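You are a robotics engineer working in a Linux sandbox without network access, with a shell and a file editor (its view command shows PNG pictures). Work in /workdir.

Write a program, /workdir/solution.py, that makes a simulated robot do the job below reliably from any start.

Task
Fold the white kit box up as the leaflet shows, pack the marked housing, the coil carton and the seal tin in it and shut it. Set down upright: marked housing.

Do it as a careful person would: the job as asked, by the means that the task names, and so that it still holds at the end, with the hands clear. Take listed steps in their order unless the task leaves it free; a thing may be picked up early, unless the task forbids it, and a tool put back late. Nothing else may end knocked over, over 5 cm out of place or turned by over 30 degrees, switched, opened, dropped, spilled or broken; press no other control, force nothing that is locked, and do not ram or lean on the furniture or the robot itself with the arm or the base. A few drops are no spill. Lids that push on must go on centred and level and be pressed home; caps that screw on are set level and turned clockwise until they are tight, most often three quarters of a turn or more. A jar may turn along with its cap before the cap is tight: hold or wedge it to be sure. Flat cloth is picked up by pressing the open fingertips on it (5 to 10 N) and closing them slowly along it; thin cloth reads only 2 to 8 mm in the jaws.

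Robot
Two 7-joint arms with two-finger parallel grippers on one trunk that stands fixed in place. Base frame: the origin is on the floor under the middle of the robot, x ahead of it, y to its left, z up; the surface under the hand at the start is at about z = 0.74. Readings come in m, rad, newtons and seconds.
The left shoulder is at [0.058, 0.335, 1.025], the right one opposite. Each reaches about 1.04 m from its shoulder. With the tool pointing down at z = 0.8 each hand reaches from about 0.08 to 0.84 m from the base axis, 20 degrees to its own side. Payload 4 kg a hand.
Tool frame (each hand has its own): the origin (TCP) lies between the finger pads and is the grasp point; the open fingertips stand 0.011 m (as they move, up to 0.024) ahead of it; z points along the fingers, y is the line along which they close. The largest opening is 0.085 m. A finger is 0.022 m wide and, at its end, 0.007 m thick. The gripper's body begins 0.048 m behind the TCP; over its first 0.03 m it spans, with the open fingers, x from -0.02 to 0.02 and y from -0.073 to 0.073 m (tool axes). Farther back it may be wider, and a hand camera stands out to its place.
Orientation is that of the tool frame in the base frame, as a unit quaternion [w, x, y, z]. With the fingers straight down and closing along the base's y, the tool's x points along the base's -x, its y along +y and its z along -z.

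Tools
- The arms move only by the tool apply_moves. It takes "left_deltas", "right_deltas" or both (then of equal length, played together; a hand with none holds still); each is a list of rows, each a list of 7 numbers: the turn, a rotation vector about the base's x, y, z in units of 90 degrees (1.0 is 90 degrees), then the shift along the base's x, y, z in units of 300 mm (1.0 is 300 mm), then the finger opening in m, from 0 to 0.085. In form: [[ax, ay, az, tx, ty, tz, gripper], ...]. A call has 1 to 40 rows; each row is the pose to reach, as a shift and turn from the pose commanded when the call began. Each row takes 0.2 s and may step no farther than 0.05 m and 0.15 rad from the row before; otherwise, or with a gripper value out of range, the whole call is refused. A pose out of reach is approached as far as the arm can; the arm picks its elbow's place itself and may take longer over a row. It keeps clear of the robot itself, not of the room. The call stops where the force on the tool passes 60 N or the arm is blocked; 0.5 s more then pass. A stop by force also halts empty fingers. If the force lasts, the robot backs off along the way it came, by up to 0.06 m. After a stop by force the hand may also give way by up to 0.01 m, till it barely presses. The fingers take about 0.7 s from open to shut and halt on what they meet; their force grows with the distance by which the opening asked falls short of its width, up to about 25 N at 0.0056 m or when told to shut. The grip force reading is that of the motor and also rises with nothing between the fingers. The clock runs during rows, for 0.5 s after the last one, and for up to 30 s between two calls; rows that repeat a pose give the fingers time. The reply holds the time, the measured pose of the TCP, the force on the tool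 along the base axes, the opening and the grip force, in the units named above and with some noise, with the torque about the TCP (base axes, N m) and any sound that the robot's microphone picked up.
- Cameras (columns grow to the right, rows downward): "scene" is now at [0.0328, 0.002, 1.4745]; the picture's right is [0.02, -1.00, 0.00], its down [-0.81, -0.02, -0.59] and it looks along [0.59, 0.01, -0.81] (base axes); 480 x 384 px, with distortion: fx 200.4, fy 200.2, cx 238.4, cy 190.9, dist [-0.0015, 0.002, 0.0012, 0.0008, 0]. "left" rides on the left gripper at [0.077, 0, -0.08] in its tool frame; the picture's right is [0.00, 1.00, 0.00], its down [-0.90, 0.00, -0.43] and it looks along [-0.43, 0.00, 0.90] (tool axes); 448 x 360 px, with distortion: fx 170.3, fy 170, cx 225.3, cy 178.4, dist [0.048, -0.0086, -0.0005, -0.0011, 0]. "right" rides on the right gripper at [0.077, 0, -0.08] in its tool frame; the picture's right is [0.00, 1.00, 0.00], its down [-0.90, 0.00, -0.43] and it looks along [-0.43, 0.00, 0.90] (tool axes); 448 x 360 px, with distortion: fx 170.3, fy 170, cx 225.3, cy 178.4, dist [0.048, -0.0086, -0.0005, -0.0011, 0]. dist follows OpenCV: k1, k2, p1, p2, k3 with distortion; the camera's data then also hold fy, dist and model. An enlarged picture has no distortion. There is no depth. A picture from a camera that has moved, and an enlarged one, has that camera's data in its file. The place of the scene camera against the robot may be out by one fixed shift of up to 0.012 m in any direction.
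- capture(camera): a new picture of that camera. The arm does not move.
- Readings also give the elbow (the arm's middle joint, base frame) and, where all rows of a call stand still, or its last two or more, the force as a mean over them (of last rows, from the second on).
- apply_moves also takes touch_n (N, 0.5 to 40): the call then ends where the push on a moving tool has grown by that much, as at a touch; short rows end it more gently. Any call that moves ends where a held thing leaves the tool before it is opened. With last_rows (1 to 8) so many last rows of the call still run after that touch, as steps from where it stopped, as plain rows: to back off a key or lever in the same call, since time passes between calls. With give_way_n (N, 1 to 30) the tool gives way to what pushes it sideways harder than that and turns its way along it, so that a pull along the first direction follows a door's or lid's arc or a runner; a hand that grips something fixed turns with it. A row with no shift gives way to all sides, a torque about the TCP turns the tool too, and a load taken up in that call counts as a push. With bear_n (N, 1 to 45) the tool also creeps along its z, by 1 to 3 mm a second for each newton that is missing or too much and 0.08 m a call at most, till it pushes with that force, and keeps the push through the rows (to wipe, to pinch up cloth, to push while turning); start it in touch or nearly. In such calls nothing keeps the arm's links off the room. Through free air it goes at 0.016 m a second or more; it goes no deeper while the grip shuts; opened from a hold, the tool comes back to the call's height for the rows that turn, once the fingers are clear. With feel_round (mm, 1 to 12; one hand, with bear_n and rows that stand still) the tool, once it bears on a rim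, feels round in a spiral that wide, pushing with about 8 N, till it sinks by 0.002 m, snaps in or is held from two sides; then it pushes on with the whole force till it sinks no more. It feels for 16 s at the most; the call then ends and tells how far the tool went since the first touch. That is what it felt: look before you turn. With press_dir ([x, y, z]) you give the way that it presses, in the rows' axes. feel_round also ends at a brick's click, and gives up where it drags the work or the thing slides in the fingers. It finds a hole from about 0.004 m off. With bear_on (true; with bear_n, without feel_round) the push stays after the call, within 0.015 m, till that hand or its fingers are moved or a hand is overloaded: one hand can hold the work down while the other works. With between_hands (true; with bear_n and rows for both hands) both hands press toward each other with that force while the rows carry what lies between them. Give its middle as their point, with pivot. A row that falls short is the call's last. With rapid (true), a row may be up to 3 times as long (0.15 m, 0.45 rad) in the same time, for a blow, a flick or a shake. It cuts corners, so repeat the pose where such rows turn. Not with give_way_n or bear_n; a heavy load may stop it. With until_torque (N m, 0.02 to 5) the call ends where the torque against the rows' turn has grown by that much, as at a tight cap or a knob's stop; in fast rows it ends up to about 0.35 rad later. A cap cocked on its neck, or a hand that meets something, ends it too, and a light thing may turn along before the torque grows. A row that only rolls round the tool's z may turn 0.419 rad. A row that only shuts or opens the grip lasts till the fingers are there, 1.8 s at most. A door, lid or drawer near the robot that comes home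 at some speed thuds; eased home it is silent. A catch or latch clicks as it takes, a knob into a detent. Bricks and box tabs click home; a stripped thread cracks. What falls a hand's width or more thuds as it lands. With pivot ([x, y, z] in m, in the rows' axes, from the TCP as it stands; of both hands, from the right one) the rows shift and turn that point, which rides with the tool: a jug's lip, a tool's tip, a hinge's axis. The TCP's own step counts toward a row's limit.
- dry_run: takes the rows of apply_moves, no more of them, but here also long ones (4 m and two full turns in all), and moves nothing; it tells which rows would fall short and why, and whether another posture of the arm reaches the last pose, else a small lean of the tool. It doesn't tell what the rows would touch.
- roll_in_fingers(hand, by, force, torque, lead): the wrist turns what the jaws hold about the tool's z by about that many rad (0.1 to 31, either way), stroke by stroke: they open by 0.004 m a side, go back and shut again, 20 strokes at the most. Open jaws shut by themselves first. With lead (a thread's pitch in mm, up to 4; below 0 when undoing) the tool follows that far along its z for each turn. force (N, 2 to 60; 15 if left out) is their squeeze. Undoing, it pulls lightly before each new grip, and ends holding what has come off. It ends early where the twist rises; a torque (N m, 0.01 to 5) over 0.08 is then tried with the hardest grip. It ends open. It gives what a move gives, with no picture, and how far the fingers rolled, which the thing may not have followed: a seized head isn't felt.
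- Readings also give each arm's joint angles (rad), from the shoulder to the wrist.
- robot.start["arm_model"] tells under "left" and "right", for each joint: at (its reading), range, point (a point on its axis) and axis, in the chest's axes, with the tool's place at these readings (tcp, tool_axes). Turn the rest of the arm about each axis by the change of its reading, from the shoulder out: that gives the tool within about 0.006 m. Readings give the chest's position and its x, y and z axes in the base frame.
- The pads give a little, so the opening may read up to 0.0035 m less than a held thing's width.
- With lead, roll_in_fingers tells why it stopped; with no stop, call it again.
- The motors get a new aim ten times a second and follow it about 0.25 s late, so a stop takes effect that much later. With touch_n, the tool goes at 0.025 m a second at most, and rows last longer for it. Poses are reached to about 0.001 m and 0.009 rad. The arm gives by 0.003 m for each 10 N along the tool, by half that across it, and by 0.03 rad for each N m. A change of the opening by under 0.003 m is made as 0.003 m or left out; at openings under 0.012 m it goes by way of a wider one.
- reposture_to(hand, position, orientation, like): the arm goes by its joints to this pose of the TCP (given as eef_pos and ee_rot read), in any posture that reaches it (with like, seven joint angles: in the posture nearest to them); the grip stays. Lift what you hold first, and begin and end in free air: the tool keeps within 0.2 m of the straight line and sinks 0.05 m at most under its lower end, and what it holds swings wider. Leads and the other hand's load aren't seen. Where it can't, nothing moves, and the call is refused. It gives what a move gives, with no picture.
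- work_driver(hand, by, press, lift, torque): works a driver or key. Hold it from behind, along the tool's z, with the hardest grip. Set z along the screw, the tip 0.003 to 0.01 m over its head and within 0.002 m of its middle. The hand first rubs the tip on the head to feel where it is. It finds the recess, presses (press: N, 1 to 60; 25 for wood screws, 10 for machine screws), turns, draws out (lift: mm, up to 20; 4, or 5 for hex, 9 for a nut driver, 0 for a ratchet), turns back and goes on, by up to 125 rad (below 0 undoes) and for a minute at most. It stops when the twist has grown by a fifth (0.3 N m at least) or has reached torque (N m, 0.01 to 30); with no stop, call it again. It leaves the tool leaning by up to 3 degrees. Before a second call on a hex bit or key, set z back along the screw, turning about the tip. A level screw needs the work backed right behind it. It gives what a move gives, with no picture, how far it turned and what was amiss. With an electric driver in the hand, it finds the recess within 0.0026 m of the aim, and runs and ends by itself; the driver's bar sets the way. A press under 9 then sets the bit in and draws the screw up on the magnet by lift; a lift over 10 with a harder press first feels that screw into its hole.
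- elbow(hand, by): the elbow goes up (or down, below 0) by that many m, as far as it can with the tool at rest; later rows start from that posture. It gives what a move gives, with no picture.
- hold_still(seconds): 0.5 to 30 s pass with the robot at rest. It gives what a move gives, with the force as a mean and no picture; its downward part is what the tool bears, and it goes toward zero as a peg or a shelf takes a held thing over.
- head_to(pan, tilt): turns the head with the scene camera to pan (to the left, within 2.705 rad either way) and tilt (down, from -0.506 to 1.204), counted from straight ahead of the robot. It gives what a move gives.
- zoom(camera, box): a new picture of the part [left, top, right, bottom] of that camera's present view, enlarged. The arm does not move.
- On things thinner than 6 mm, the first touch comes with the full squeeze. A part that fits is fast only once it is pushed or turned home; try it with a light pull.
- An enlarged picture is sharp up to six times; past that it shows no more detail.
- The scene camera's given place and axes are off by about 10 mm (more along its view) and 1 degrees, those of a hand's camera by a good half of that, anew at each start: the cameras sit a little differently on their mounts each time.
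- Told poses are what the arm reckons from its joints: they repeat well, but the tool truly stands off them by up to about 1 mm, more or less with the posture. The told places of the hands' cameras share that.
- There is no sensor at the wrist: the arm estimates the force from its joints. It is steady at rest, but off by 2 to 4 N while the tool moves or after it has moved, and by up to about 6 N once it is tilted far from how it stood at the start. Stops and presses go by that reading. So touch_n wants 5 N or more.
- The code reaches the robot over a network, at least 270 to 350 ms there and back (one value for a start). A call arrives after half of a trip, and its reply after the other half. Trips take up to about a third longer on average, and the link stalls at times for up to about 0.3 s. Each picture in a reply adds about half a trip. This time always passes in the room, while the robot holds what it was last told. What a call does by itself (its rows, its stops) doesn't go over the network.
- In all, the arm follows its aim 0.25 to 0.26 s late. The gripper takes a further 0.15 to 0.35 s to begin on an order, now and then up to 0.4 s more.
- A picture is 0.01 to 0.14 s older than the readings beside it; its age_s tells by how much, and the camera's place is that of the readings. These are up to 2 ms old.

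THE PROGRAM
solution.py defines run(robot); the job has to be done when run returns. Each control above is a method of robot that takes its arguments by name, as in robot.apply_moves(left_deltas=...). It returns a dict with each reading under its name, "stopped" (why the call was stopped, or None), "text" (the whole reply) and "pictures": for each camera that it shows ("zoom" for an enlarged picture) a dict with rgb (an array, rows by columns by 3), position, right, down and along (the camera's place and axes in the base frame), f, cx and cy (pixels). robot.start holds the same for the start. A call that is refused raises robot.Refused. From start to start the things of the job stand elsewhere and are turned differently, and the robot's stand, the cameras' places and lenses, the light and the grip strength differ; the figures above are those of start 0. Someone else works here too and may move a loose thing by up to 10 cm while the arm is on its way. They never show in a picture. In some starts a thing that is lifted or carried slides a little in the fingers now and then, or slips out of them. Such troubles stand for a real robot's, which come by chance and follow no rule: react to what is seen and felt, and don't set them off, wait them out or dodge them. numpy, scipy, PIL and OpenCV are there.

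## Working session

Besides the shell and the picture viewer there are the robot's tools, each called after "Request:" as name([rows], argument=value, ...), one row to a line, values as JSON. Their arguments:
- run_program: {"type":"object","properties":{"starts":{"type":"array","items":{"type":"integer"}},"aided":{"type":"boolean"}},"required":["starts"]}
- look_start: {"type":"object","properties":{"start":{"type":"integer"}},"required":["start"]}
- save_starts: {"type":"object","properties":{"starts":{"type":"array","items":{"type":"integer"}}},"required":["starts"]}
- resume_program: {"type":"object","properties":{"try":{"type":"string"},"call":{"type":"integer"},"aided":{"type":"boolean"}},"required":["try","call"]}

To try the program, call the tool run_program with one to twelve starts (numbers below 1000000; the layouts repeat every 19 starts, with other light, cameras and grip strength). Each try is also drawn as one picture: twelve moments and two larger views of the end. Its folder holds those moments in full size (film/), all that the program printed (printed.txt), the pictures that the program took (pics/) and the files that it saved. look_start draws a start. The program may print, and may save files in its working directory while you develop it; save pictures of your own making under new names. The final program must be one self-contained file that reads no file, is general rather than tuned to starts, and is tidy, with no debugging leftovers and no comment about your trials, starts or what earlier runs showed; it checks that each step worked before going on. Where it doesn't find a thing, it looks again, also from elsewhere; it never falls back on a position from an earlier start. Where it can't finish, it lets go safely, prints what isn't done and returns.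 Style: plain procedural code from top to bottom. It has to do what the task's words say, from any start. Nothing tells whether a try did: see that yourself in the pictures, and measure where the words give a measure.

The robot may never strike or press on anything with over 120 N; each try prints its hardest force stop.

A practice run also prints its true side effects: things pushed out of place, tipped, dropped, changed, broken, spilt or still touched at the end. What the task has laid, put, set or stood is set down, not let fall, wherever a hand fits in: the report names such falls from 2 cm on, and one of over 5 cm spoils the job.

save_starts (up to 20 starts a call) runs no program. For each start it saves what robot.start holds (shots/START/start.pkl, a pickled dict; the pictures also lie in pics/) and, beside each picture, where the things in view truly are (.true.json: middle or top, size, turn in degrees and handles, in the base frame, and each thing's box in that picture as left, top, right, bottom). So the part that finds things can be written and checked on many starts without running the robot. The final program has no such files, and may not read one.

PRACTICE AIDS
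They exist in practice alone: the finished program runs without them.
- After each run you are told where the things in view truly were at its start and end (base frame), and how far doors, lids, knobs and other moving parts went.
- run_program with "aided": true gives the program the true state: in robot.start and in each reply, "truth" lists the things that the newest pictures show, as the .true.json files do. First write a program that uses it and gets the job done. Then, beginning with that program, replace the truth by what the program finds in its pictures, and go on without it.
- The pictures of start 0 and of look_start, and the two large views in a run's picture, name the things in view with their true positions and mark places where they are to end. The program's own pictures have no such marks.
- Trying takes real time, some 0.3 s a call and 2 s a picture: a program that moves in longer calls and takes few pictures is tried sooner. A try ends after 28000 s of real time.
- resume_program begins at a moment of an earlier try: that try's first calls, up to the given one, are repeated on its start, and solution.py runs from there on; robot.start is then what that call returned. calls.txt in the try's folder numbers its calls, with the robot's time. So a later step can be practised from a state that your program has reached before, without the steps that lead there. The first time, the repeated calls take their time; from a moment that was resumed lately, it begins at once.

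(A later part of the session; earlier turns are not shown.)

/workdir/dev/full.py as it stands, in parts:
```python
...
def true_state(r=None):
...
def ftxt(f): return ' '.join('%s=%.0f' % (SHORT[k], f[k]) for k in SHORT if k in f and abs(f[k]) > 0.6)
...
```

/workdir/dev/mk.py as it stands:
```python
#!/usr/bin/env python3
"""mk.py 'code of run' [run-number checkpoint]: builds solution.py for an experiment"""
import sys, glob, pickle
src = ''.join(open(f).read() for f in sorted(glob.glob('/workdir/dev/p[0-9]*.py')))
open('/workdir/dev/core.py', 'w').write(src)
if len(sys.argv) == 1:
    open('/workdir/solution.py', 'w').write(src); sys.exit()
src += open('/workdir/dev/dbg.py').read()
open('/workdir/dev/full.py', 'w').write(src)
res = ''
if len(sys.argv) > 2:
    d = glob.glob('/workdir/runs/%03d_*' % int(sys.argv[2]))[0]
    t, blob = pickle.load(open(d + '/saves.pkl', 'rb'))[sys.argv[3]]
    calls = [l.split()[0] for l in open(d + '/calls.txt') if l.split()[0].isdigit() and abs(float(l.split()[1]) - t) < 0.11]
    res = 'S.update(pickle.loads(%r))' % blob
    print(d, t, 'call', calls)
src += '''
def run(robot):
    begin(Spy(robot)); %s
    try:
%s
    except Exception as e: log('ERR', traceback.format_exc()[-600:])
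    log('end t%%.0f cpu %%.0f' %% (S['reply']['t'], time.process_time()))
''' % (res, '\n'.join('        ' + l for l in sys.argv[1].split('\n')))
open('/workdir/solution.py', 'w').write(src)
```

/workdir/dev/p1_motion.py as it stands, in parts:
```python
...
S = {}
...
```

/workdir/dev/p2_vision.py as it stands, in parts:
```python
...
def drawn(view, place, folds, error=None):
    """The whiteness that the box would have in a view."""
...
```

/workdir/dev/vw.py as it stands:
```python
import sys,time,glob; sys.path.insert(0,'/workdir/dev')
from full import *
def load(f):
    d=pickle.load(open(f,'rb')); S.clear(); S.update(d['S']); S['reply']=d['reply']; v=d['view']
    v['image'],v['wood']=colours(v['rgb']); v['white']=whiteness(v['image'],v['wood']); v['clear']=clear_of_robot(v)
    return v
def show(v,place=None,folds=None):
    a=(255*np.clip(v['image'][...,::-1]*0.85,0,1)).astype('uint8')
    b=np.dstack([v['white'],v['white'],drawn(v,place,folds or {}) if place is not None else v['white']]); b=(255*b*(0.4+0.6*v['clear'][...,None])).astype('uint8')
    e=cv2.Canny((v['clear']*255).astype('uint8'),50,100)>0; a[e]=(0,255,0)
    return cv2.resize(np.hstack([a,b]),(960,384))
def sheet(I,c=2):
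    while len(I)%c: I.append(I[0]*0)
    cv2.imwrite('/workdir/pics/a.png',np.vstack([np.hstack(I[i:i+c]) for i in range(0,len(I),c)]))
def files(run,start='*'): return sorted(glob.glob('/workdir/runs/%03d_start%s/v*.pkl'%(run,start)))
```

```bash
cd /workdir && ls runs | tr '\n' ' '; for r in 022 023 024 025 026; do for d in runs/${r}_*; do echo "== $d"; cat $d/log.txt | cut -c1-170 | head -48; done; done 2>/dev/null | head -150
```

```text
002_start2 003_start12 004_start12 005_start12 006_start12 007_start12 008_start12 009_start12 010_start12 011_start12 012_start12 013_start12 014_start12 015_start12 016_start12 017_start12 018_start12 019_start12 020_start12 021_start12 022_start12 023_start12 024_start12 025_start12 026_start12 027_start12 028_start12 029_start12 030_start12 031_start12 032_start12 033_start12 034_start12 035_start12 036_start0 036_start2 036_start5 036_start8 036_start9 037_start8 038_start8 039_start8 040_start0 040_start8 040_start9 041_start14 041_start15 041_start9 042_start14 042_start15 042_start9 == runs/022_start12
start | t113 Ls=76 Rs=75 LFe=88 RFe=89 LBe=88 RBe=88 box 0,0,1 -6 | L 1.3,45.2,4.7 F-3,2,29 g0.0 R -52.5,-79.5,75.7 F2,-0,1 g0.0 
front down | t116 Ls=76 Rs=75 LFe=88 RFe=89 LBe=88 RBe=88 box 1,0,1 -6 | L 1.4,45.1,4.8 F-3,2,29 g0.0 R -0.1,-126.3,7.7 F-0,-2,4 g61.2 
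front push | t119 Ls=76 Rs=75 LFe=88 RFe=89 LBe=88 RBe=88 box 1,0,1 -6 | L 1.5,45.0,4.6 F-5,11,30 g0.0 R 0.7,-121.0,7.2 F-0,-13,7 g62.7 
front arc | t121 Ls=76 Rs=75 LFe=88 RFe=89 LBe=88 RBe=88 F=5 T=12 I=12 box 1,0,1 -6 | L 1.6,45.1,4.6 F-5,11,31 g0.0 R 1.0,-115.2,33.2 F1,-12,2 g62.5 
front curl | t122 Ls=76 Rs=75 LFe=88 RFe=89 LBe=88 RBe=88 T=24 I=26 box 1,0,1 -6 | L 1.7,45.0,4.6 F-5,11,30 g0.0 R 1.0,-106.3,42.1 F0,-10,6 g62.0 
front curl | t123 Ls=76 Rs=75 LFe=88 RFe=89 LBe=88 RBe=88 T=24 I=43 box 1,0,1 -6 | L 1.7,45.0,4.6 F-5,11,30 g0.0 R 0.9,-96.6,49.9 F-1,-7,8 g61.6 
front curl | t125 Ls=76 Rs=75 LFe=88 RFe=89 LBe=88 RBe=88 T=20 I=57 box 1,0,1 -6 | L 1.9,44.9,4.7 F-5,10,30 g0.0 R 0.9,-86.4,56.5 F3,-5,4 g69.5 
front curl | t126 Ls=76 Rs=75 LFe=88 RFe=89 LBe=88 RBe=88 F=5 T=22 I=75 box 1,-1,1 -6 | L 1.9,44.7,4.8 F-4,9,30 g0.0 R 0.9,-73.7,63.0 F3,-2,2 g60.7 
front curl | t128 Ls=76 Rs=75 LFe=88 RFe=89 LBe=88 RBe=88 F=12 T=22 I=84 box 1,-1,1 -6 | L 2.1,44.6,4.8 F-4,9,30 g0.0 R -0.2,-61.0,69.2 F2,-3,0 g60.7 
front curl | t129 Ls=76 Rs=75 LFe=88 RFe=89 LBe=88 RBe=88 T=7 I=42 box 1,-1,1 -6 | L 2.1,44.4,4.7 F-3,8,30 g0.0 R 0.0,-45.3,71.8 F2,-1,-0 g60.1 
front curl | t130 Ls=76 Rs=75 LFe=88 RFe=89 LBe=88 RBe=88 T=7 I=42 box 1,-1,1 -6 | L 2.3,44.0,4.7 F-3,7,29 g0.0 R 0.1,-33.4,72.0 F2,-1,-1 g60.1 
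front rel | t133 Ls=76 Rs=75 LFe=88 RFe=89 LBe=88 RBe=88 T=7 I=42 box 1,-2,1 -6 | L 2.4,44.0,4.8 F-2,-0,28 g0.0 R -0.1,-157.4,47.0 F2,1,0 g60.1 
roll ready | t134 Ls=76 Rs=75 LFe=88 RFe=89 LBe=88 RBe=88 T=7 I=42 box 0,0,1 -6 | L 0.9,45.9,4.8 F-2,-1,28 g0.0 R 0.2,-157.5,35.4 F2,-0,-1 g60.1 
roll 40 | t136 Ls=76 Rs=75 LFe=88 RFe=89 LBe=88 RBe=88 T=7 I=42 box 0,0,1 -6 | L 1.0,45.9,4.8 F-1,-1,28 g0.0 R -0.5,-126.0,37.4 F2,-0,1 g60.1 
roll 20 | t137 Ls=76 Rs=75 LFe=88 RFe=89 LBe=88 RBe=88 F=1 T=9 I=42 box 0,0,1 -6 | L 1.0,45.9,4.8 F-1,-0,28 g0.0 R 0.1,-105.6,41.6 F3,-1,0 g60.1 
roll 5 | t138 Ls=76 Rs=75 LFe=88 RFe=89 LBe=88 RBe=88 F=3 T=14 I=59 box 0,0,1 -6 | L 1.0,45.9,4.8 F-1,-0,28 g0.0 R 0.1,-92.2,42.7 F2,-5,1 g60.7 
roll -10 | t140 Ls=76 Rs=75 LFe=88 RFe=89 LBe=88 RBe=88 F=3 T=21 I=92 box 0,0,1 -6 | L 1.0,45.9,4.8 F-1,-0,28 g0.0 R 0.5,-78.4,42.9 F3,-6,2 g61.2 
narrow | t142 Ls=76 Rs=75 LFe=88 RFe=89 LBe=88 RBe=88 F=8 T=20 I=109 box 0,1,1 -6 | L 1.0,46.0,4.8 F-1,-0,28 g0.0 R 0.0,-68.2,49.2 F2,-3,2 g38.5 
upright | t143 Ls=76 Rs=75 LFe=88 RFe=89 LBe=88 RBe=88 F=1 T=8 I=60 box 0,1,1 -6 | L 1.0,46.0,4.8 F-1,-0,28 g0.0 R -0.1,-48.3,47.3 F3,0,-0 g38.1 
down 34 | t146 Ls=76 Rs=75 LFe=88 RFe=89 LBe=88 RBe=88 F=1 T=8 I=59 box 0,1,1 -6 | L 1.2,46.0,4.8 F-1,-0,28 g0.0 R -0.4,-49.3,41.3 F3,-0,1 g31.9 
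down 30 | t148 Ls=76 Rs=75 LFe=88 RFe=89 LBe=88 RBe=88 F=1 T=8 I=59 box 0,1,1 -6 | L 1.2,46.0,4.8 F-1,-1,28 g0.0 R 0.4,-50.6,34.9 F2,-1,0 g27.9 
down 26 | t149 Ls=76 Rs=75 LFe=88 RFe=89 LBe=88 RBe=88 F=1 T=8 I=59 box 0,1,1 -6 | L 1.2,46.0,4.8 F-1,-0,28 g0.0 R 0.1,-51.9,28.5 F2,-0,-1 g24.9 
down 22 | t150 Ls=76 Rs=75 LFe=88 RFe=89 LBe=88 RBe=88 F=1 T=8 I=59 box 0,1,1 -6 | L 1.2,46.0,4.8 F-1,-1,28 g0.0 R 0.2,-53.5,22.7 F1,-0,-0 g22.0 
down 16 | t152 Ls=76 Rs=75 LFe=88 RFe=89 LBe=88 RBe=88 F=1 T=8 I=59 box 0,1,1 -6 | L 1.2,46.0,4.8 F-1,-1,28 g0.0 R -0.9,-55.1,15.9 F1,-1,-0 g18.0 
pinch | t154 Ls=76 Rs=75 LFe=88 RFe=89 LBe=88 RBe=88 F=1 T=8 I=59 box 1,1,1 -6 | L 1.3,45.7,5.0 F-1,-0,28 g0.0 R 0.2,-56.3,11.6 F0,-0,0 g14.1 
pinch | t155 Ls=76 Rs=75 LFe=88 RFe=89 LBe=88 RBe=88 F=1 T=8 I=59 box 1,1,1 -6 | L 1.3,45.7,5.0 F-1,-1,28 g0.0 R -0.0,-58.5,12.3 F1,1,-0 g0.0 
free | t158 Ls=76 Rs=75 LFe=88 RFe=89 LBe=88 RBe=88 F=1 T=8 I=59 box 1,1,1 -6 | L 1.3,45.6,5.0 F-1,-0,28 g0.0 R 0.3,-58.7,80.7 F0,-0,0 g29.9 
== runs/023_start12
start | t113 Ls=76 Rs=75 LFe=88 RFe=89 LBe=88 RBe=88 box 0,0,1 -6 | L 1.3,45.2,4.7 F-3,2,29 g0.0 R -52.5,-79.5,75.7 F2,-0,1 g0.0 
front down | t116 Ls=76 Rs=75 LFe=88 RFe=89 LBe=88 RBe=88 box 1,0,1 -6 | L 1.4,45.1,4.8 F-3,2,29 g0.0 R -0.1,-126.3,7.7 F-0,-2,4 g61.2 
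front push | t119 Ls=76 Rs=75 LFe=88 RFe=89 LBe=88 RBe=88 box 1,0,1 -6 | L 1.5,45.0,4.6 F-5,11,30 g0.0 R 0.7,-121.0,7.2 F-0,-13,7 g62.7 
front arc | t121 Ls=76 Rs=75 LFe=88 RFe=89 LBe=88 RBe=88 F=5 T=12 I=12 box 1,0,1 -6 | L 1.6,45.1,4.6 F-5,11,31 g0.0 R 1.0,-115.2,33.2 F1,-12,2 g62.5 
front curl | t123 Ls=76 Rs=75 LFe=88 RFe=89 LBe=88 RBe=88 F=4 T=17 I=69 box 1,-1,1 -6 | L 1.7,45.1,4.8 F-5,10,30 g0.0 R 0.4,-79.5,53.1 F1,-3,2 g70.0 
front rel | t125 Ls=76 Rs=75 LFe=88 RFe=89 LBe=88 RBe=88 F=1 T=8 I=36 box 1,-1,1 -6 | L 1.8,45.0,5.0 F-2,1,29 g0.0 R -0.1,-119.7,26.1 F2,-1,2 g60.1 
front seat | t127 Ls=76 Rs=75 LFe=88 RFe=89 LBe=88 RBe=88 F=2 T=8 I=38 box 1,-1,1 -6 | L 1.8,44.9,5.0 F-2,1,29 g0.0 R -0.1,-95.0,25.9 F2,-1,0 g60.1 
front up | t128 Ls=76 Rs=75 LFe=88 RFe=89 LBe=88 RBe=88 F=15 T=11 I=40 B=1 box 1,-1,3 -6 tilt1 | L 1.9,45.0,5.1 F-3,1,29 g0.0 R 0.5,-87.9,41.1 F2,-5,-0 g60.7 
front up | t130 Ls=76 Rs=75 LFe=88 RFe=89 LBe=88 RBe=88 F=43 T=11 I=41 B=1 box 1,-1,1 -6 | L 1.9,45.0,4.9 F-3,1,29 g0.0 R 0.5,-72.5,58.6 F3,-5,1 g60.7 
front up | t131 Ls=76 Rs=75 LFe=88 RFe=89 LBe=88 RBe=88 F=73 T=11 I=41 B=1 box 1,-1,1 -6 | L 1.9,45.0,4.9 F-2,1,29 g0.0 R 0.8,-47.4,69.7 F2,-3,5 g60.5 
front up | t132 Ls=76 Rs=75 LFe=88 RFe=89 LBe=88 RBe=88 F=85 T=11 I=41 B=1 box 1,-1,1 -6 | L 2.0,45.0,4.9 F-2,1,28 g0.0 R 0.7,-37.3,69.9 F2,-2,7 g60.5 
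front rel | t136 Ls=76 Rs=75 LFe=88 RFe=89 LBe=88 RBe=88 F=28 T=5 I=28 B=1 box 1,-1,1 -6 | L 2.0,45.0,4.9 F-2,1,29 g0.0 R 0.5,-147.3,42.5 F3,-0,2 g60.1 
roll ready | t137 Ls=76 Rs=75 LFe=88 RFe=89 LBe=88 RBe=88 F=24 T=4 I=26 B=1 box 0,0,1 -6 | L 0.9,45.8,4.9 F-2,1,29 g0.0 R 0.3,-157.5,35.5 F2,1,1 g60.1 
roll 40 | t139 Ls=76 Rs=75 LFe=88 RFe=89 LBe=88 RBe=88 F=44 T=9 I=43 B=1 box 0,0,1 -6 | L 0.9,45.8,4.9 F-2,1,28 g0.0 R -0.4,-125.2,37.5 F1,-1,0 g60.1 
roll 20 | t140 Ls=76 Rs=75 LFe=88 RFe=89 LBe=88 RBe=88 F=62 T=10 I=42 B=1 box 0,0,1 -6 | L 0.9,45.8,4.9 F-1,1,29 g0.0 R -0.1,-106.1,41.9 F2,-1,2 g60.1 
roll 5 | t141 Ls=76 Rs=75 LFe=88 RFe=89 LBe=88 RBe=88 F=75 T=10 I=44 B=1 box 0,0,1 -6 | L 0.9,45.8,4.9 F-1,1,28 g0.0 R 0.2,-90.7,42.9 F2,-2,2 g60.1 
roll -10 | t143 Ls=76 Rs=75 LFe=89 RFe=89 LBe=88 RBe=88 F=87 T=11 I=45 B=1 box 0,0,1 -6 | L 1.0,45.8,4.9 F-2,1,29 g0.0 R 0.4,-76.3,42.9 F2,-2,2 g60.1 
narrow | t145 Ls=76 Rs=75 LFe=88 RFe=89 LBe=88 RBe=88 F=83 T=13 I=52 B=1 box 0,0,1 -6 | L 1.0,45.8,4.9 F-1,1,28 g0.0 R 0.2,-67.1,49.6 F0,-0,1 g38.1 
upright | t146 Ls=76 Rs=75 LFe=94 RFe=94 LBe=88 RBe=88 F=92 T=13 I=56 B=1 box 0,0,1 -6 | L 1.0,45.8,4.9 F-2,1,28 g0.0 R 0.7,-49.5,49.0 F2,-3,3 g39.2 
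down 34 | t149 Ls=77 Rs=77 LFe=94 RFe=93 LBe=88 RBe=88 F=91 T=14 I=72 B=1 box 0,0,1 -6 | L 1.0,45.7,4.8 F-1,1,28 g0.0 R 0.8,-48.7,46.0 F2,-2,8 g33.7 
down 30 | t150 Ls=77 Rs=77 LFe=93 RFe=93 LBe=88 RBe=88 F=91 T=15 I=79 B=1 box 0,0,1 -6 | L 1.0,45.7,4.8 F-1,0,28 g0.0 R 1.0,-48.1,45.1 F0,-3,18 g30.8 
down 26 | t151 Ls=78 Rs=78 LFe=92 RFe=92 LBe=88 RBe=88 F=91 T=13 I=89 B=1 box 0,0,1 -6 | L 1.1,45.7,4.8 F-1,1,28 g0.0 R 0.9,-48.8,43.8 F-1,-5,25 g28.8 
down 22 | t153 Ls=80 Rs=80 LFe=92 RFe=92 LBe=88 RBe=88 F=91 T=14 I=97 B=1 box 0,0,1 -6 | L 1.1,45.7,4.8 F-1,1,28 g0.0 R 0.8,-48.9,41.6 F-2,-6,29 g28.4 
down 16 | t155 Ls=82 Rs=82 LFe=92 RFe=92 LBe=88 RBe=88 F=91 T=20 I=104 B=1 box 0,0,1 -6 | L 1.2,45.7,4.8 F-1,1,27 g0.0 R 1.1,-51.2,39.2 F-4,-8,34 g22.9 
pinch | t157 Ls=83 Rs=83 LFe=92 RFe=92 LBe=88 RBe=88 F=91 T=27 I=109 B=1 box 1,1,1 -6 | L 1.2,45.8,4.8 F-1,1,27 g0.0 R 0.9,-52.4,35.2 F-3,-8,37 g19.6 
pinch | t158 Ls=85 Rs=85 LFe=91 RFe=91 LBe=88 RBe=88 F=90 T=35 I=114 B=1 box 1,1,1 -6 | L 1.3,45.8,4.9 F-1,1,28 g0.0 R 1.3,-53.7,30.7 F-1,-3,30 g17.6 
free | t162 Ls=79 Rs=80 LFe=88 RFe=88 LBe=88 RBe=88 F=52 T=17 I=68 B=1 box 1,0,1 -6 | L 1.3,45.6,4.9 F-1,1,28 g0.0 R 0.1,-58.3,79.6 F1,0,0 g29.9 
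== runs/024_start12
start | t143 Ls=76 Rs=75 LFe=89 RFe=89 LBe=88 RBe=88 F=87 T=11 I=45 B=1 box 0,0,1 -6 | L 1.1,45.5,4.7 F-2,1,29 g0.0 R 0.4,-76.2,42.9 F2,-2,2 g60.1 
narrow | t144 Ls=76 Rs=75 LFe=88 RFe=89 LBe=88 RBe=88 F=83 T=13 I=51 B=1 box 0,0,1 -6 | L 1.1,45.5,4.7 F-2,1,29 g0.0 R 0.1,-68.5,48.9 F-0,-2,1 g42.5 
upright | t146 Ls=76 Rs=76 LFe=94 RFe=94 LBe=88 RBe=88 F=92 T=14 I=55 B=1 box 0,0,1 -6 | L 1.2,45.4,4.7 F-1,1,28 g0.0 R 0.5,-47.9,49.5 F3,-2,0 g42.5 
down 33 | t148 Ls=76 Rs=76 LFe=93 RFe=93 LBe=88 RBe=88 F=91 T=12 I=75 B=1 box 0,0,1 -6 | L 1.2,45.4,4.7 F-1,1,28 g0.0 R 0.7,-44.8,44.7 F2,-3,4 g40.0 
down 29 | t150 Ls=78 Rs=78 LFe=92 RFe=92 LBe=88 RBe=88 F=91 T=13 I=89 B=1 box 0,0,1 -6 | L 1.2,45.4,4.7 F-1,1,28 g0.0 R 0.6,-44.2,40.9 F1,-2,14 g37.2 
down 24 | t152 Ls=80 Rs=80 LFe=92 RFe=92 LBe=88 RBe=88 F=91 T=15 I=100 B=1 box 0,0,1 -6 | L 1.3,45.4,4.7 F-1,0,28 g0.0 R 0.6,-45.5,37.4 F-1,-5,20 g34.1 
down 17 | t154 Ls=82 Rs=82 LFe=91 RFe=91 LBe=88 RBe=88 F=91 T=19 I=106 B=1 box 0,0,1 -6 | L 1.3,45.4,4.7 F-1,1,28 g0.0 R 0.6,-47.4,32.5 F-0,-2,23 g29.9 
down 12 | t156 Ls=83 Rs=83 LFe=90 RFe=90 LBe=88 RBe=88 F=89 T=24 I=112 B=1 box 0,0,1 -6 | L 1.4,45.4,4.8 F-1,0,28 g0.0 R 0.5,-50.0,28.0 F-0,-1,22 g26.8 
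down 9 | t158 Ls=86 Rs=86 LFe=90 RFe=90 LBe=88 RBe=88 F=90 T=37 I=117 B=1 box 0,0,1 -6 | L 1.4,45.4,4.8 F-1,1,28 g0.0 R 0.5,-53.2,21.4 F2,3,17 g20.5 
pinch | t160 Ls=87 Rs=87 LFe=90 RFe=90 LBe=88 RBe=88 F=91 T=58 I=121 B=1 box 0,0,1 -6 | L 1.4,45.4,4.8 F-1,1,28 g0.0 R 0.5,-58.2,14.8 F0,-3,11 g9.2 
pinch down | t161 Ls=88 Rs=88 LFe=90 RFe=90 LBe=88 RBe=88 F=91 T=59 I=120 B=1 box 0,0,1 -6 | L 1.4,45.4,4.8 F-1,0,28 g0.0 R 0.5,-58.2,14.7 F-1,-6,19 g9.2 
free | t163 Ls=79 Rs=80 LFe=88 RFe=88 LBe=88 RBe=88 F=52 T=30 I=70 B=1 box 1,0,1 -6 | L 1.5,45.4,4.8 F-1,0,28 g0.0 R 0.7,-58.9,80.7 F1,-0,-1 g29.9 
== runs/025_start12
start | t143 Ls=76 Rs=75 LFe=89 RFe=89 LBe=88 RBe=88 F=87 T=11 I=45 B=1 box 0,0,1 -6 | L 1.1,45.5,4.7 F-2,1,29 g0.0 R 0.4,-76.2,42.9 F2,-2,2 g60.1 
narrow | t145 Ls=76 Rs=75 LFe=88 RFe=89 LBe=88 RBe=88 F=78 T=15 I=59 B=1 box 0,0,1 -6 | L 1.2,45.4,4.7 F-2,1,28 g0.0 R -44.6,-67.9,49.0 F1,0,2 g42.0 
upright | t146 Ls=76 Rs=76 LFe=94 RFe=94 LBe=88 RBe=88 F=91 T=14 I=55 B=1 box 0,0,1 -6 | L 1.2,45.3,4.7 F-2,1,29 g0.0 R -45.1,-47.7,49.3 F2,-2,-0 g42.0 
down 33 | t148 Ls=77 Rs=77 LFe=93 RFe=93 LBe=88 RBe=88 F=91 T=14 I=75 B=1 box 0,0,1 -6 | L 1.2,45.3,4.7 F-2,1,28 g0.0 R -44.1,-45.8,43.7 F2,-3,5 g39.6 
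down 29 | t151 Ls=79 Rs=79 LFe=92 RFe=92 LBe=88 RBe=88 F=91 T=14 I=89 B=1 box 0,0,1 -6 | L 1.3,45.3,4.7 F-1,1,28 g0.0 R -44.2,-44.2,40.2 F1,-1,11 g37.6 
down 24 | t153 Ls=80 Rs=80 LFe=92 RFe=92 LBe=88 RBe=88 F=91 T=16 I=100 B=1 box 0,0,1 -6 | L 1.3,45.3,4.7 F-1,0,28 g0.0 R -44.4,-45.4,36.7 F-2,-4,19 g34.8 
down 17 | t155 Ls=82 Rs=82 LFe=91 RFe=91 LBe=88 RBe=88 F=91 T=20 I=107 B=1 box 0,0,1 -6 | L 1.4,45.4,4.7 F-1,1,28 g0.0 R -44.1,-47.7,32.1 F-1,-2,23 g29.7 
down 12 | t156 Ls=83 Rs=83 LFe=89 RFe=89 LBe=88 RBe=88 F=89 T=25 I=112 B=1 box 0,0,1 -6 | L 1.4,45.4,4.7 F-1,1,28 g0.0 R -44.1,-50.2,27.9 F-2,-2,25 g26.4 
down 9 | t158 Ls=85 Rs=85 LFe=90 RFe=90 LBe=88 RBe=88 F=89 T=38 I=116 B=1 box 0,0,1 -6 | L 1.4,45.4,4.8 F-1,0,28 g0.0 R -44.3,-53.0,21.5 F-1,2,19 g20.5 
pinch | t160 Ls=87 Rs=87 LFe=90 RFe=90 LBe=88 RBe=88 F=91 T=58 I=121 B=1 box 0,0,1 -6 | L 1.5,45.4,4.8 F-1,1,28 g0.0 R -44.2,-58.2,16.0 F-2,-3,14 g9.2 
over | t162 Ls=88 Rs=88 LFe=90 RFe=90 LBe=88 RBe=88 F=91 T=60 I=120 box 0,1,2 -6 | L 52.3,-55.4,68.6 F1,0,-0 g0.0 R -44.1,-57.9,15.9 F-2,-3,15 g9.2 
top 56 | t165 Ls=88 Rs=88 LFe=90 RFe=90 LBe=88 RBe=88 F=91 T=60 I=120 box 1,1,2 -6 | L 52.5,-56.5,56.6 F1,-0,1 g0.0 R -44.1,-57.9,15.8 F-2,-3,14 g9.2 
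top 52 | t166 Ls=88 Rs=88 LFe=90 RFe=90 LBe=88 RBe=88 F=91 T=60 I=120 box 1,1,2 -6 | L 52.5,-56.6,52.7 F1,-0,1 g0.0 R -44.0,-57.7,15.8 F-2,-3,14 g9.2 
top 48 | t167 Ls=88 Rs=88 LFe=90 RFe=90 LBe=88 RBe=88 F=91 T=60 I=119 box 1,1,2 -6 | L 52.7,-56.6,51.0 F0,0,6 g0.0 R -44.0,-57.7,15.8 F-2,-3,14 g9.2 
top 44 | t168 Ls=88 Rs=88 LFe=90 RFe=90 LBe=88 RBe=88 F=91 T=60 I=119 box 1,1,2 -6 | L 52.7,-56.8,50.8 F-1,2,12 g0.0 R -44.0,-57.7,15.8 F-2,-3,14 g9.2 
top 40 | t170 Ls=88 Rs=88 LFe=90 RFe=90 LBe=88 RBe=88 F=91 T=61 I=119 box 1,1,2 -6 | L 52.9,-56.7,50.7 F-3,1,20 g0.0 R -43.9,-57.7,15.7 F-1,-3,14 g9.2 
top 36 | t171 Ls=88 Rs=88 LFe=90 RFe=90 LBe=88 RBe=88 F=90 T=62 I=118 box 1,1,2 -6 tilt1 | L 53.0,-56.8,50.4 F-4,2,28 g0.0 R -43.8,-57.6,15.6 F-1,-3,14 g9.2 
off | t173 Ls=88 Rs=88 LFe=90 RFe=90 LBe=88 RBe=88 F=90 T=62 I=117 box 1,1,2 -6 | L 40.0,20.0,90.4 F2,-0,-0 g0.0 R -43.7,-57.4,15.5 F-1,-1,12 g9.2 
free | t177 Ls=86 Rs=86 LFe=89 RFe=89 LBe=88 RBe=88 F=86 T=44 I=93 B=2 Lid=1 box -3,-15,51 -7 tilt14 | L 40.4,19.9,90.4 F2,-0,-0 g0.0 R -44.4,-58.8,89.2 F0,0,-1 g30.8 
== runs/026_start12
start | t160 Ls=87 Rs=87 LFe=90 RFe=90 LBe=88 RBe=88 F=91 T=58 I=121 B=1 box 0,0,1 -6 | L 1.4,45.4,4.8 F-1,1,28 g0.0 R -43.9,-58.2,15.9 F-2,-3,14 g9.2 
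drag 4 | t162 Ls=88 Rs=88 LFe=90 RFe=90 LBe=88 RBe=88 F=91 T=59 I=120 B=1 box 0,0,1 -6 | L 1.4,45.4,4.8 F-1,1,28 g0.0 R -43.8,-58.0,15.8 F-1,-5,21 g9.2 
drag -2 | t163 Ls=88 Rs=88 LFe=90 RFe=90 LBe=88 RBe=88 F=91 T=60 I=119 B=1 box 0,0,1 -6 | L 1.4,45.5,4.8 F-1,1,28 g0.0 R -44.2,-58.2,14.6 F-2,-8,29 g9.2 
drag -8 | t164 Ls=88 Rs=88 LFe=90 RFe=90 LBe=88 RBe=88 F=91 T=60 I=119 B=1 box 1,1,1 -6 | L 1.4,45.5,4.8 F-1,1,28 g0.0 R -43.1,-58.1,9.1 F-2,-8,29 g9.2 
over | t166 Ls=88 Rs=88 LFe=90 RFe=90 LBe=88 RBe=88 F=90 T=61 I=118 box 1,1,2 -6 | L 52.1,-58.3,68.3 F1,-1,-0 g0.0 R -43.0,-57.9,7.9 F-2,-8,27 g9.2 
top 48 | t167 Ls=88 Rs=88 LFe=90 RFe=90 LBe=88 RBe=88 F=90 T=62 I=118 box 1,1,2 -6 | L 52.1,-59.2,52.2 F0,-1,7 g0.0 R -43.0,-57.8,7.8 F-2,-8,27 g9.2 
top 42 | t169 Ls=88 Rs=88 LFe=90 RFe=90 LBe=88 RBe=88 F=90 T=66 I=114 box 1,1,2 -6 | L 52.5,-59.5,50.5 F-1,0,16 g0.0 R -43.0,-57.8,7.3 F-2,-7,26 g9.2 
   KEY heard click, click
top 36 | t170 Ls=89 Rs=89 LFe=90 RFe=90 LBe=88 RBe=88 F=90 T=80 I=100 box 1,1,2 -6 tilt1 | L 52.5,-59.4,48.4 F-3,2,25 g0.0 R -42.9,-57.6,5.7 F-1,-6,22 g9.2 
top 30 | t171 Ls=89 Rs=89 LFe=90 RFe=90 LBe=88 RBe=88 F=90 T=82 I=98 box 1,1,2 -6 tilt1 | L 52.7,-59.7,48.0 F-5,4,36 g0.0 R -42.8,-57.6,5.5 F-1,-6,22 g9.2 
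ease | t172 Ls=89 Rs=89 LFe=90 RFe=90 LBe=88 RBe=88 F=90 T=83 I=97 box 1,0,3 -6 tilt1 | L 53.0,-59.9,48.0 F-5,3,37 g0.0 R -43.0,-58.3,5.2 F3,0,-1 g9.2 
off | t174 Ls=89 Rs=89 LFe=90 RFe=90 LBe=88 RBe=88 F=90 T=83 I=97 box -1,1,2 -6 | L 40.2,19.6,90.8 F1,-1,0 g0.0 R -44.5,-58.3,5.7 F1,-2,1 g9.2 
open | t176 Ls=89 Rs=89 LFe=90 RFe=90 LBe=88 RBe=88 F=89 T=82 I=97 box -1,0,1 -6 | L 40.3,19.6,90.5 F1,-1,0 g0.0 R -44.6,-58.7,7.9 F1,-0,1 g30.4 
```

```bash
cd /workdir && nproc && python3 dev/mk.py "pass" && cat > dev/w2.py <<'E'
import sys; sys.path.insert(0,'/workdir/dev')
from vw import *
f=files(42,15)
I=[]
for n in (18,25):
    v=load(f[n-1]); p,fo,T=true_state()
    print(v['rgb'].shape, p, S['place'], ftxt(fo))
    a=(255*np.clip(v['image'][...,::-1]*0.85,0,1)).astype('uint8')
    d=drawn(v,p,fo)
    b=(255*np.dstack([v['white'],v['white'],d])*(0.4+0.6*v['clear'][...,None])).astype('uint8')
    I+= [cv2.resize(a,None,fx=1.5,fy=1.5),cv2.resize(b,None,fx=1.5,fy=1.5)]
sheet(I)
E
python3 dev/w2.py
```

```text
2
(384, 480, 3) [502.6 143.6  -3.1] [507.6 142.2  -4.2] Ls=77 Rs=77
(384, 480, 3) [502.6 140.4  -3.1] [503.5 141.2  -3.1] Ls=75 Rs=72 LFe=86 RFe=92 LBe=86 RBe=90 F=29 T=4 I=28
```

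View /workdir/pics/a.png

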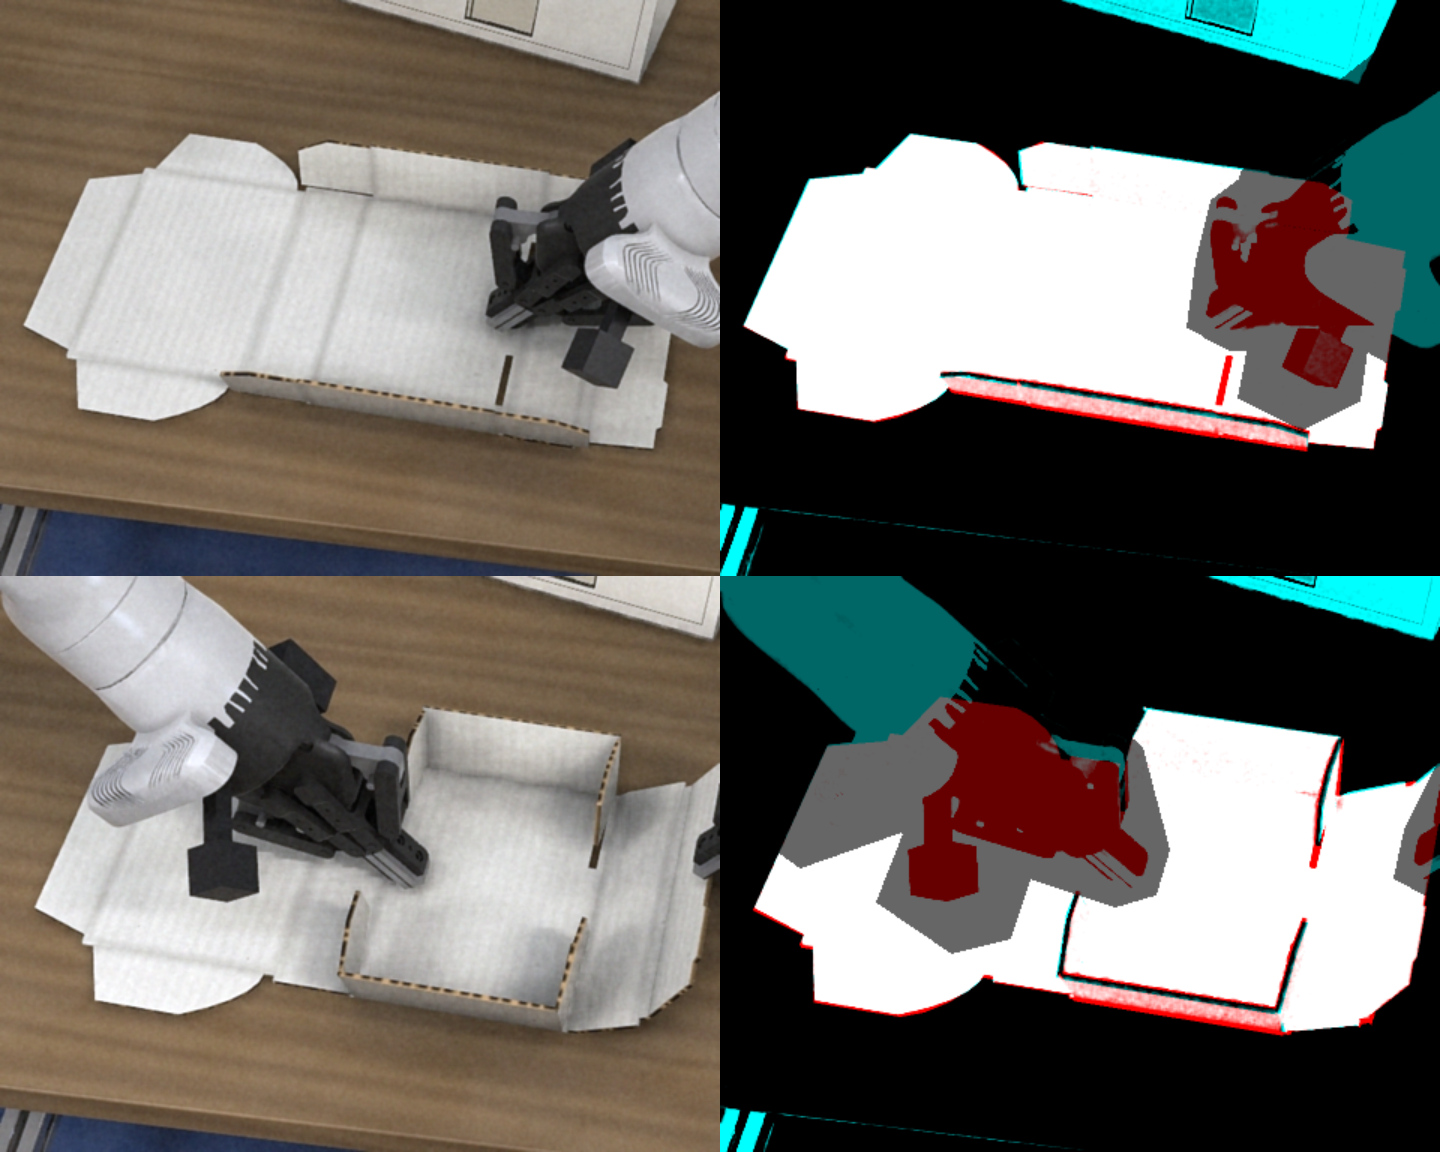

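```bash
cd /workdir && cat dev/t1.py; sed -n '/def fk/,/^def [a-z]*box/p' dev/lib.py | head -60; python3 - <<'E'
import json,glob,pickle,numpy as np
for s in range(19):
    T={t['name']:t for t in json.load(open(glob.glob('/workdir/shots/%d/pics/*scene*.true.json'%s)[0]))} if isinstance(json.load(open(glob.glob('/workdir/shots/%d/pics/*scene*.true.json'%s)[0])),list) else None
    if T is None: print(json.load(open(glob.glob('/workdir/shots/%d/pics/*scene*.true.json'%s)[0])).keys()); break
    o=[]
    for n,t in T.items():
        if n.startswith('white kit box ') : continue
        c=t.get('centre') or t.get('top') or t.get('middle')
        if any(k in n for k in ('kit','housing','carton','tin','leaflet')): o.append('%s %.0f,%.0f,%.0f'%(n.split()[-1][:5],1000*c[0],1000*c[1],t.get('yaw',0)))
    print(s,' | '.join(o))
E
```

```text
import sys,time; sys.path.insert(0,'/workdir/dev')
from full import *
import json
I=[]
for s in range(19):
    class R: start=pickle.load(open(f'shots/{s}/start.pkl','rb'))
    begin(R); v=camera_of(R.start['pictures']['scene'],'scene')
    v['image'],v['wood']=colours(v['rgb']); v['white']=whiteness(v['image'],v['wood']); v['clear']=clear_of_robot(v)
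    p0=search_table(v,range(-180,180,10)); S['place'],_=fit_box(v,p0)
    t=time.time(); P=plan_slide(v); e,a,b=survey(v)
    print(s,'edge',e,S['place'],P[[11,23,35]].ravel(),[spot(v,n) is not None for n in ITEMS],'%.1f'%(time.time()-t))
    im=from_above(v,v['rgb'][...,::-1].copy()); im[a==0]//=2; im[(b>0)&(b<5)]=(0,255,255); im[int((e-60)/4)]=(255,0,0)
    for p,col in [(q,(0,160,0)) for q in P[11:24:3]]+[(P[-1],(0,0,255))]:
        for u,_ in folded({}).values(): cv2.polylines(im,[((to_base(u,p)[:,:2]-GRID[0,0])/4)[:,::-1].astype(np.int32)],True,col)
    im=cv2.resize(im[::-1,::-1],None,fx=1.3,fy=1.3); cv2.putText(im,str(s),(5,20),0,0.7,(0,255,0),2); I.append(im)
I.append(I[0]*0)
cv2.imwrite('pics/a.png',np.vstack([np.hstack(I[r*5:r*5+5]) for r in range(4)]))
def fk(h, q):
    m = S['model'][h]
    R = np.eye(3); t = np.zeros(3); P = []; A = []
    for p, a, d in zip(np.array(m['point']), np.array(m['axis']), np.asarray(q) - m['at']):
        P.append(R @ p + t); A.append(R @ a)
        Q = Rot.from_rotvec(a / np.linalg.norm(a) * d).as_matrix()
        t = t + R @ (p - Q @ p); R = R @ Q
    c = S['chest']
    return R @ m['tcp'] + t + c, Rot.from_matrix(R @ S['tool'][h]), np.array(P) + c, np.array(A)
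def ik(h, p, R, q, swivel=35):
    """joint angles near q that reach the pose, the elbow swung outward by swivel degrees"""
    q = np.array(q, float); sg = 1 if h == 'left' else -1
    def err(q):
        t, Rt, P, A = fk(h, q)
        n = P[5] - P[1]; n /= np.linalg.norm(n)
        o = sg * np.cross([0, 0, 1], n); o /= np.linalg.norm(o)
        u = sg * np.cross(n, o); e = P[3] - P[1]
        return np.r_[p - t, 0.3 * (R * Rt.inv()).as_rotvec(), 0.1 * (np.radians(swivel) - np.arctan2(e @ o, e @ u))]
    for _ in range(40):
        e = err(q)
        if np.abs(e).max() < 2e-4: break
        J = np.array([(e - err(q + d)) / 1e-5 for d in np.eye(7) * 1e-5]).T
        d = J.T @ np.linalg.solve(J @ J.T + 1e-4 * np.eye(7), e)
        q += d * min(1, 0.5 / np.abs(d).max())
    return (q + np.pi) % (2 * np.pi) - np.pi, np.linalg.norm(e[:6])
dict_keys(['time_s', 'things'])
```

```bash
cd /workdir && python3 - <<'E'
import json,glob,pickle,numpy as np
for s in range(19):
    T={t['name']:t for t in json.load(open(glob.glob('/workdir/shots/%d/pics/*scene*.true.json'%s)[0]))['things']}
    o=[]
    for n,t in T.items():
        if n.startswith('white kit box ') : continue
        c=t.get('centre') or t.get('top') or t.get('middle')
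        if any(k in n for k in ('kit','housing','carton','tin','leaflet')): o.append('%s %.0f,%.0f,%.0f'%(n.split()[-1][:4],1000*c[0],1000*c[1],t.get('yaw',0)))
    print(s,' | '.join(o))
print(list(T)); print([t for n,t in T.items() if 'leaf' in n or 'hous' in n])
st=pickle.load(open('shots/0/start.pkl','rb')); m=st['arm_model']['left']
print(np.round(m['range'],2).tolist()); P=np.array(m['point']); print(np.round(P,3)); print(m['at'])
E
python3 dev/t1.py
```

```text
0 box 553,71,-147 | hous 404,14,-137 | cart 516,-140,95 | tin 767,-172,-65
1 box 336,71,-6 | hous 577,-8,-132 | cart 602,-106,51 | tin 266,-133,29 | leaf 757,202,-85
2 box 402,226,-9 | hous 545,-5,-150 | cart 263,18,80 | tin 271,-143,60 | leaf 695,298,-85
3 box 500,157,58 | hous 450,-111,-99 | cart 543,-172,-146 | tin 335,-75,-152
4 box 477,155,5 | hous 575,-140,162 | cart 451,-230,41 | tin 350,-223,73 | leaf 775,87,-86
5 box 502,44,-126 | hous 545,-213,-53 | cart 663,-235,-30 | tin 441,-263,55
6 box 400,190,38 | hous 641,-87,68 | cart 563,-47,69 | tin 446,-70,-101
7 box 388,206,20 | hous 345,-37,142 | cart 253,61,-116 | tin 575,-82,-62 | leaf 725,228,-101
8 box 376,166,175 | hous 296,-182,-79 | cart 518,-124,-56 | tin 439,-143,-28 | leaf 696,180,-103
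9 box 458,259,-13 | hous 495,-148,-162 | cart 524,-39,77 | tin 377,44,-128
10 box 396,129,-2 | hous 517,-22,-158 | cart 625,-94,-75 | tin 287,-56,-16 | leaf 763,189,-94
11 box 595,200,174 | hous 618,-145,75 | cart 535,-207,162 | tin 758,-102,20
12 box 454,152,-3 | hous 461,-198,101 | cart 374,-121,73 | tin 570,-194,-49 | leaf 769,34,-96
13 box 398,152,21 | hous 637,-66,129 | cart 490,-106,-169 | tin 405,-111,32 | leaf 773,239,-87
14 box 363,138,-11 | hous 266,-67,-124 | cart 356,-143,-89 | tin 500,-79,-103 | leaf 711,123,-98
15 box 504,144,-15 | hous 576,-134,166 | cart 414,-126,-100 | tin 707,-68,133
16 box 393,183,24 | hous 458,-136,-149 | cart 315,-153,-74 | tin 460,-35,-164
17 box 437,82,18 | hous 539,-159,108 | cart 449,-184,-101 | tin 314,-163,-126 | leaf 759,83,-96
18 box 459,200,-5 | hous 507,-115,-57 | cart 270,-120,-31 | tin 331,0,54 | leaf 721,223,-91
['white kit box', 'marked housing', 'white kit box inside', 'coil carton', 'seal tin', 'leaflet', 'white kit box right back ear', 'white kit box right lid wing', 'white kit box right side', 'white kit box back wall', 'white kit box lid', 'white kit box right front ear', 'white kit box lid flap', 'red air hose', 'white kit box front wall', 'white kit box left back ear']
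[{'name': 'marked housing', 'centre': [0.507, -0.115, 0.756], 'size': [0.06, 0.028, 0.032], 'yaw': -57.0, 'tilt': 0, 'foot_top_z': [0.74, 0.772], 'box': [267, 162, 285, 178]}, {'name': 'leaflet', 'centre': [0.721, 0.223, 0.873], 'size': [0.42, 0.193, 0.265], 'yaw': -91.0, 'tilt': 0, 'foot_top_z': [0.74, 1.005], 'box': [116, 55, 240, 147]}]
[[-3.05, 3.05], [-2.2, 2.2], [-3.05, 3.05], [0.03, 2.53], [-3.05, 3.05], [-2.04, 2.04], [-3.05, 3.05]]
[[ 0.06   0.33  -0.128]
 [ 0.058  0.335  0.   ]
 [ 0.161  0.39   0.175]
 [ 0.263  0.436  0.353]
 [ 0.416  0.294  0.345]
 [ 0.495  0.224  0.34 ]
 [ 0.495  0.224  0.172]]
[-0.4386, 0.5887, -1.19468, 1.3933, 0.54384, 1.51617, 2.42025]
0 edge 356.0 [ 566.4   64.1 -145.2] [ 532.5  251.1 -145.2  561.   160.     0.   540.   165.     0. ] [True, True, False] 0.2
1 edge 208.0 [340.3  63.7  -6.3] [347.6  70.3  -6.3 353.   70.    0.  430.  155.    0. ] [True, True, True] 0.3
2 edge 220.0 [425.  233.7  -9.8] [416.5 205.7  -9.8 425.  205.    0.  430.  185.    0. ] [True, True, True] 0.3
3 edge 248.0 [498.5 164.4  57.8] [495.3 168.4  57.8 453.  145.    0.  430.  160.    0. ] [True, True, True] 0.3
4 edge 236.0 [463.2 155.2   5.1] [445.5 145.2   5.1 441.  145.    0.  430.  140.    0. ] [True, True, True] 0.3
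5 edge 340.0 [ 495.1   45.  -124.9] [ 474.   118.6 -124.9  515.    40.     0.   485.   140.     0. ] [True, True, True] 0.2
6 edge 232.0 [382.7 186.7  36.6] [436.8 199.9  36.6 407.  190.    0.  425.  195.    0. ] [True, True, True] 0.3
7 edge 208.0 [395.3 198.1  19.7] [429.8 222.9  19.7 413.  220.    0.  425.  220.    0. ] [True, True, False] 0.3
8 edge 188.0 [362.7 167.6 175.4] [367.  259.8 175.4 363.  160.    0.  365.  140.    0. ] [True, True, True] 0.3
9 edge 244.0 [448.  269.9 -12.4] [438.3 266.2 -12.4 449.  265.    0.  440.  250.    0. ] [True, True, True] 0.3
10 edge 204.0 [398.8 141.3  -3. ] [376.4 175.1  -3.  379.  175.    0.  430.  190.    0. ] [True, True, True] 0.4
11 edge 332.0 [575.3 188.9 174.3] [527.  214.8 174.3 522.  115.    0.  480.  140.    0. ] [True, True, True] 0.2
12 edge 276.0 [484.2 140.8  -3.4] [463.  145.1  -3.4 466.  145.    0.  430.  140.    0. ] [True, True, True] 0.2
13 edge 264.0 [411.4 164.4  20.4] [441.5 163.1  20.4 424.  160.    0.  430.  160.    0. ] [True, True, True] 0.2
14 edge 200.0 [361.1 139.8 -11.5] [380.  146.  -11.5 390.  145.    0.  405.  140.    0. ] [True, True, True] 0.4
15 edge 356.0 [513.4 136.1 -15.7] [502.5 131.9 -15.7 516.  130.    0.  505.  140.    0. ] [True, True, True] 0.2
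16 edge 256.0 [399.  181.8  23.6] [406.  179.2  23.6 386.  175.    0.  400.  170.    0. ] [True, True, True] 0.3
17 edge 244.0 [431.2  76.6  18.5] [434.9  87.6  18.5 419.   85.    0.  430.  140.    0. ] [True, True, True] 0.3
18 edge 208.0 [468.1 188.8  -5.5] [438.2 190.2  -5.5 443.  190.    0.  430.  190.    0. ] [True, True, True] 0.3
```

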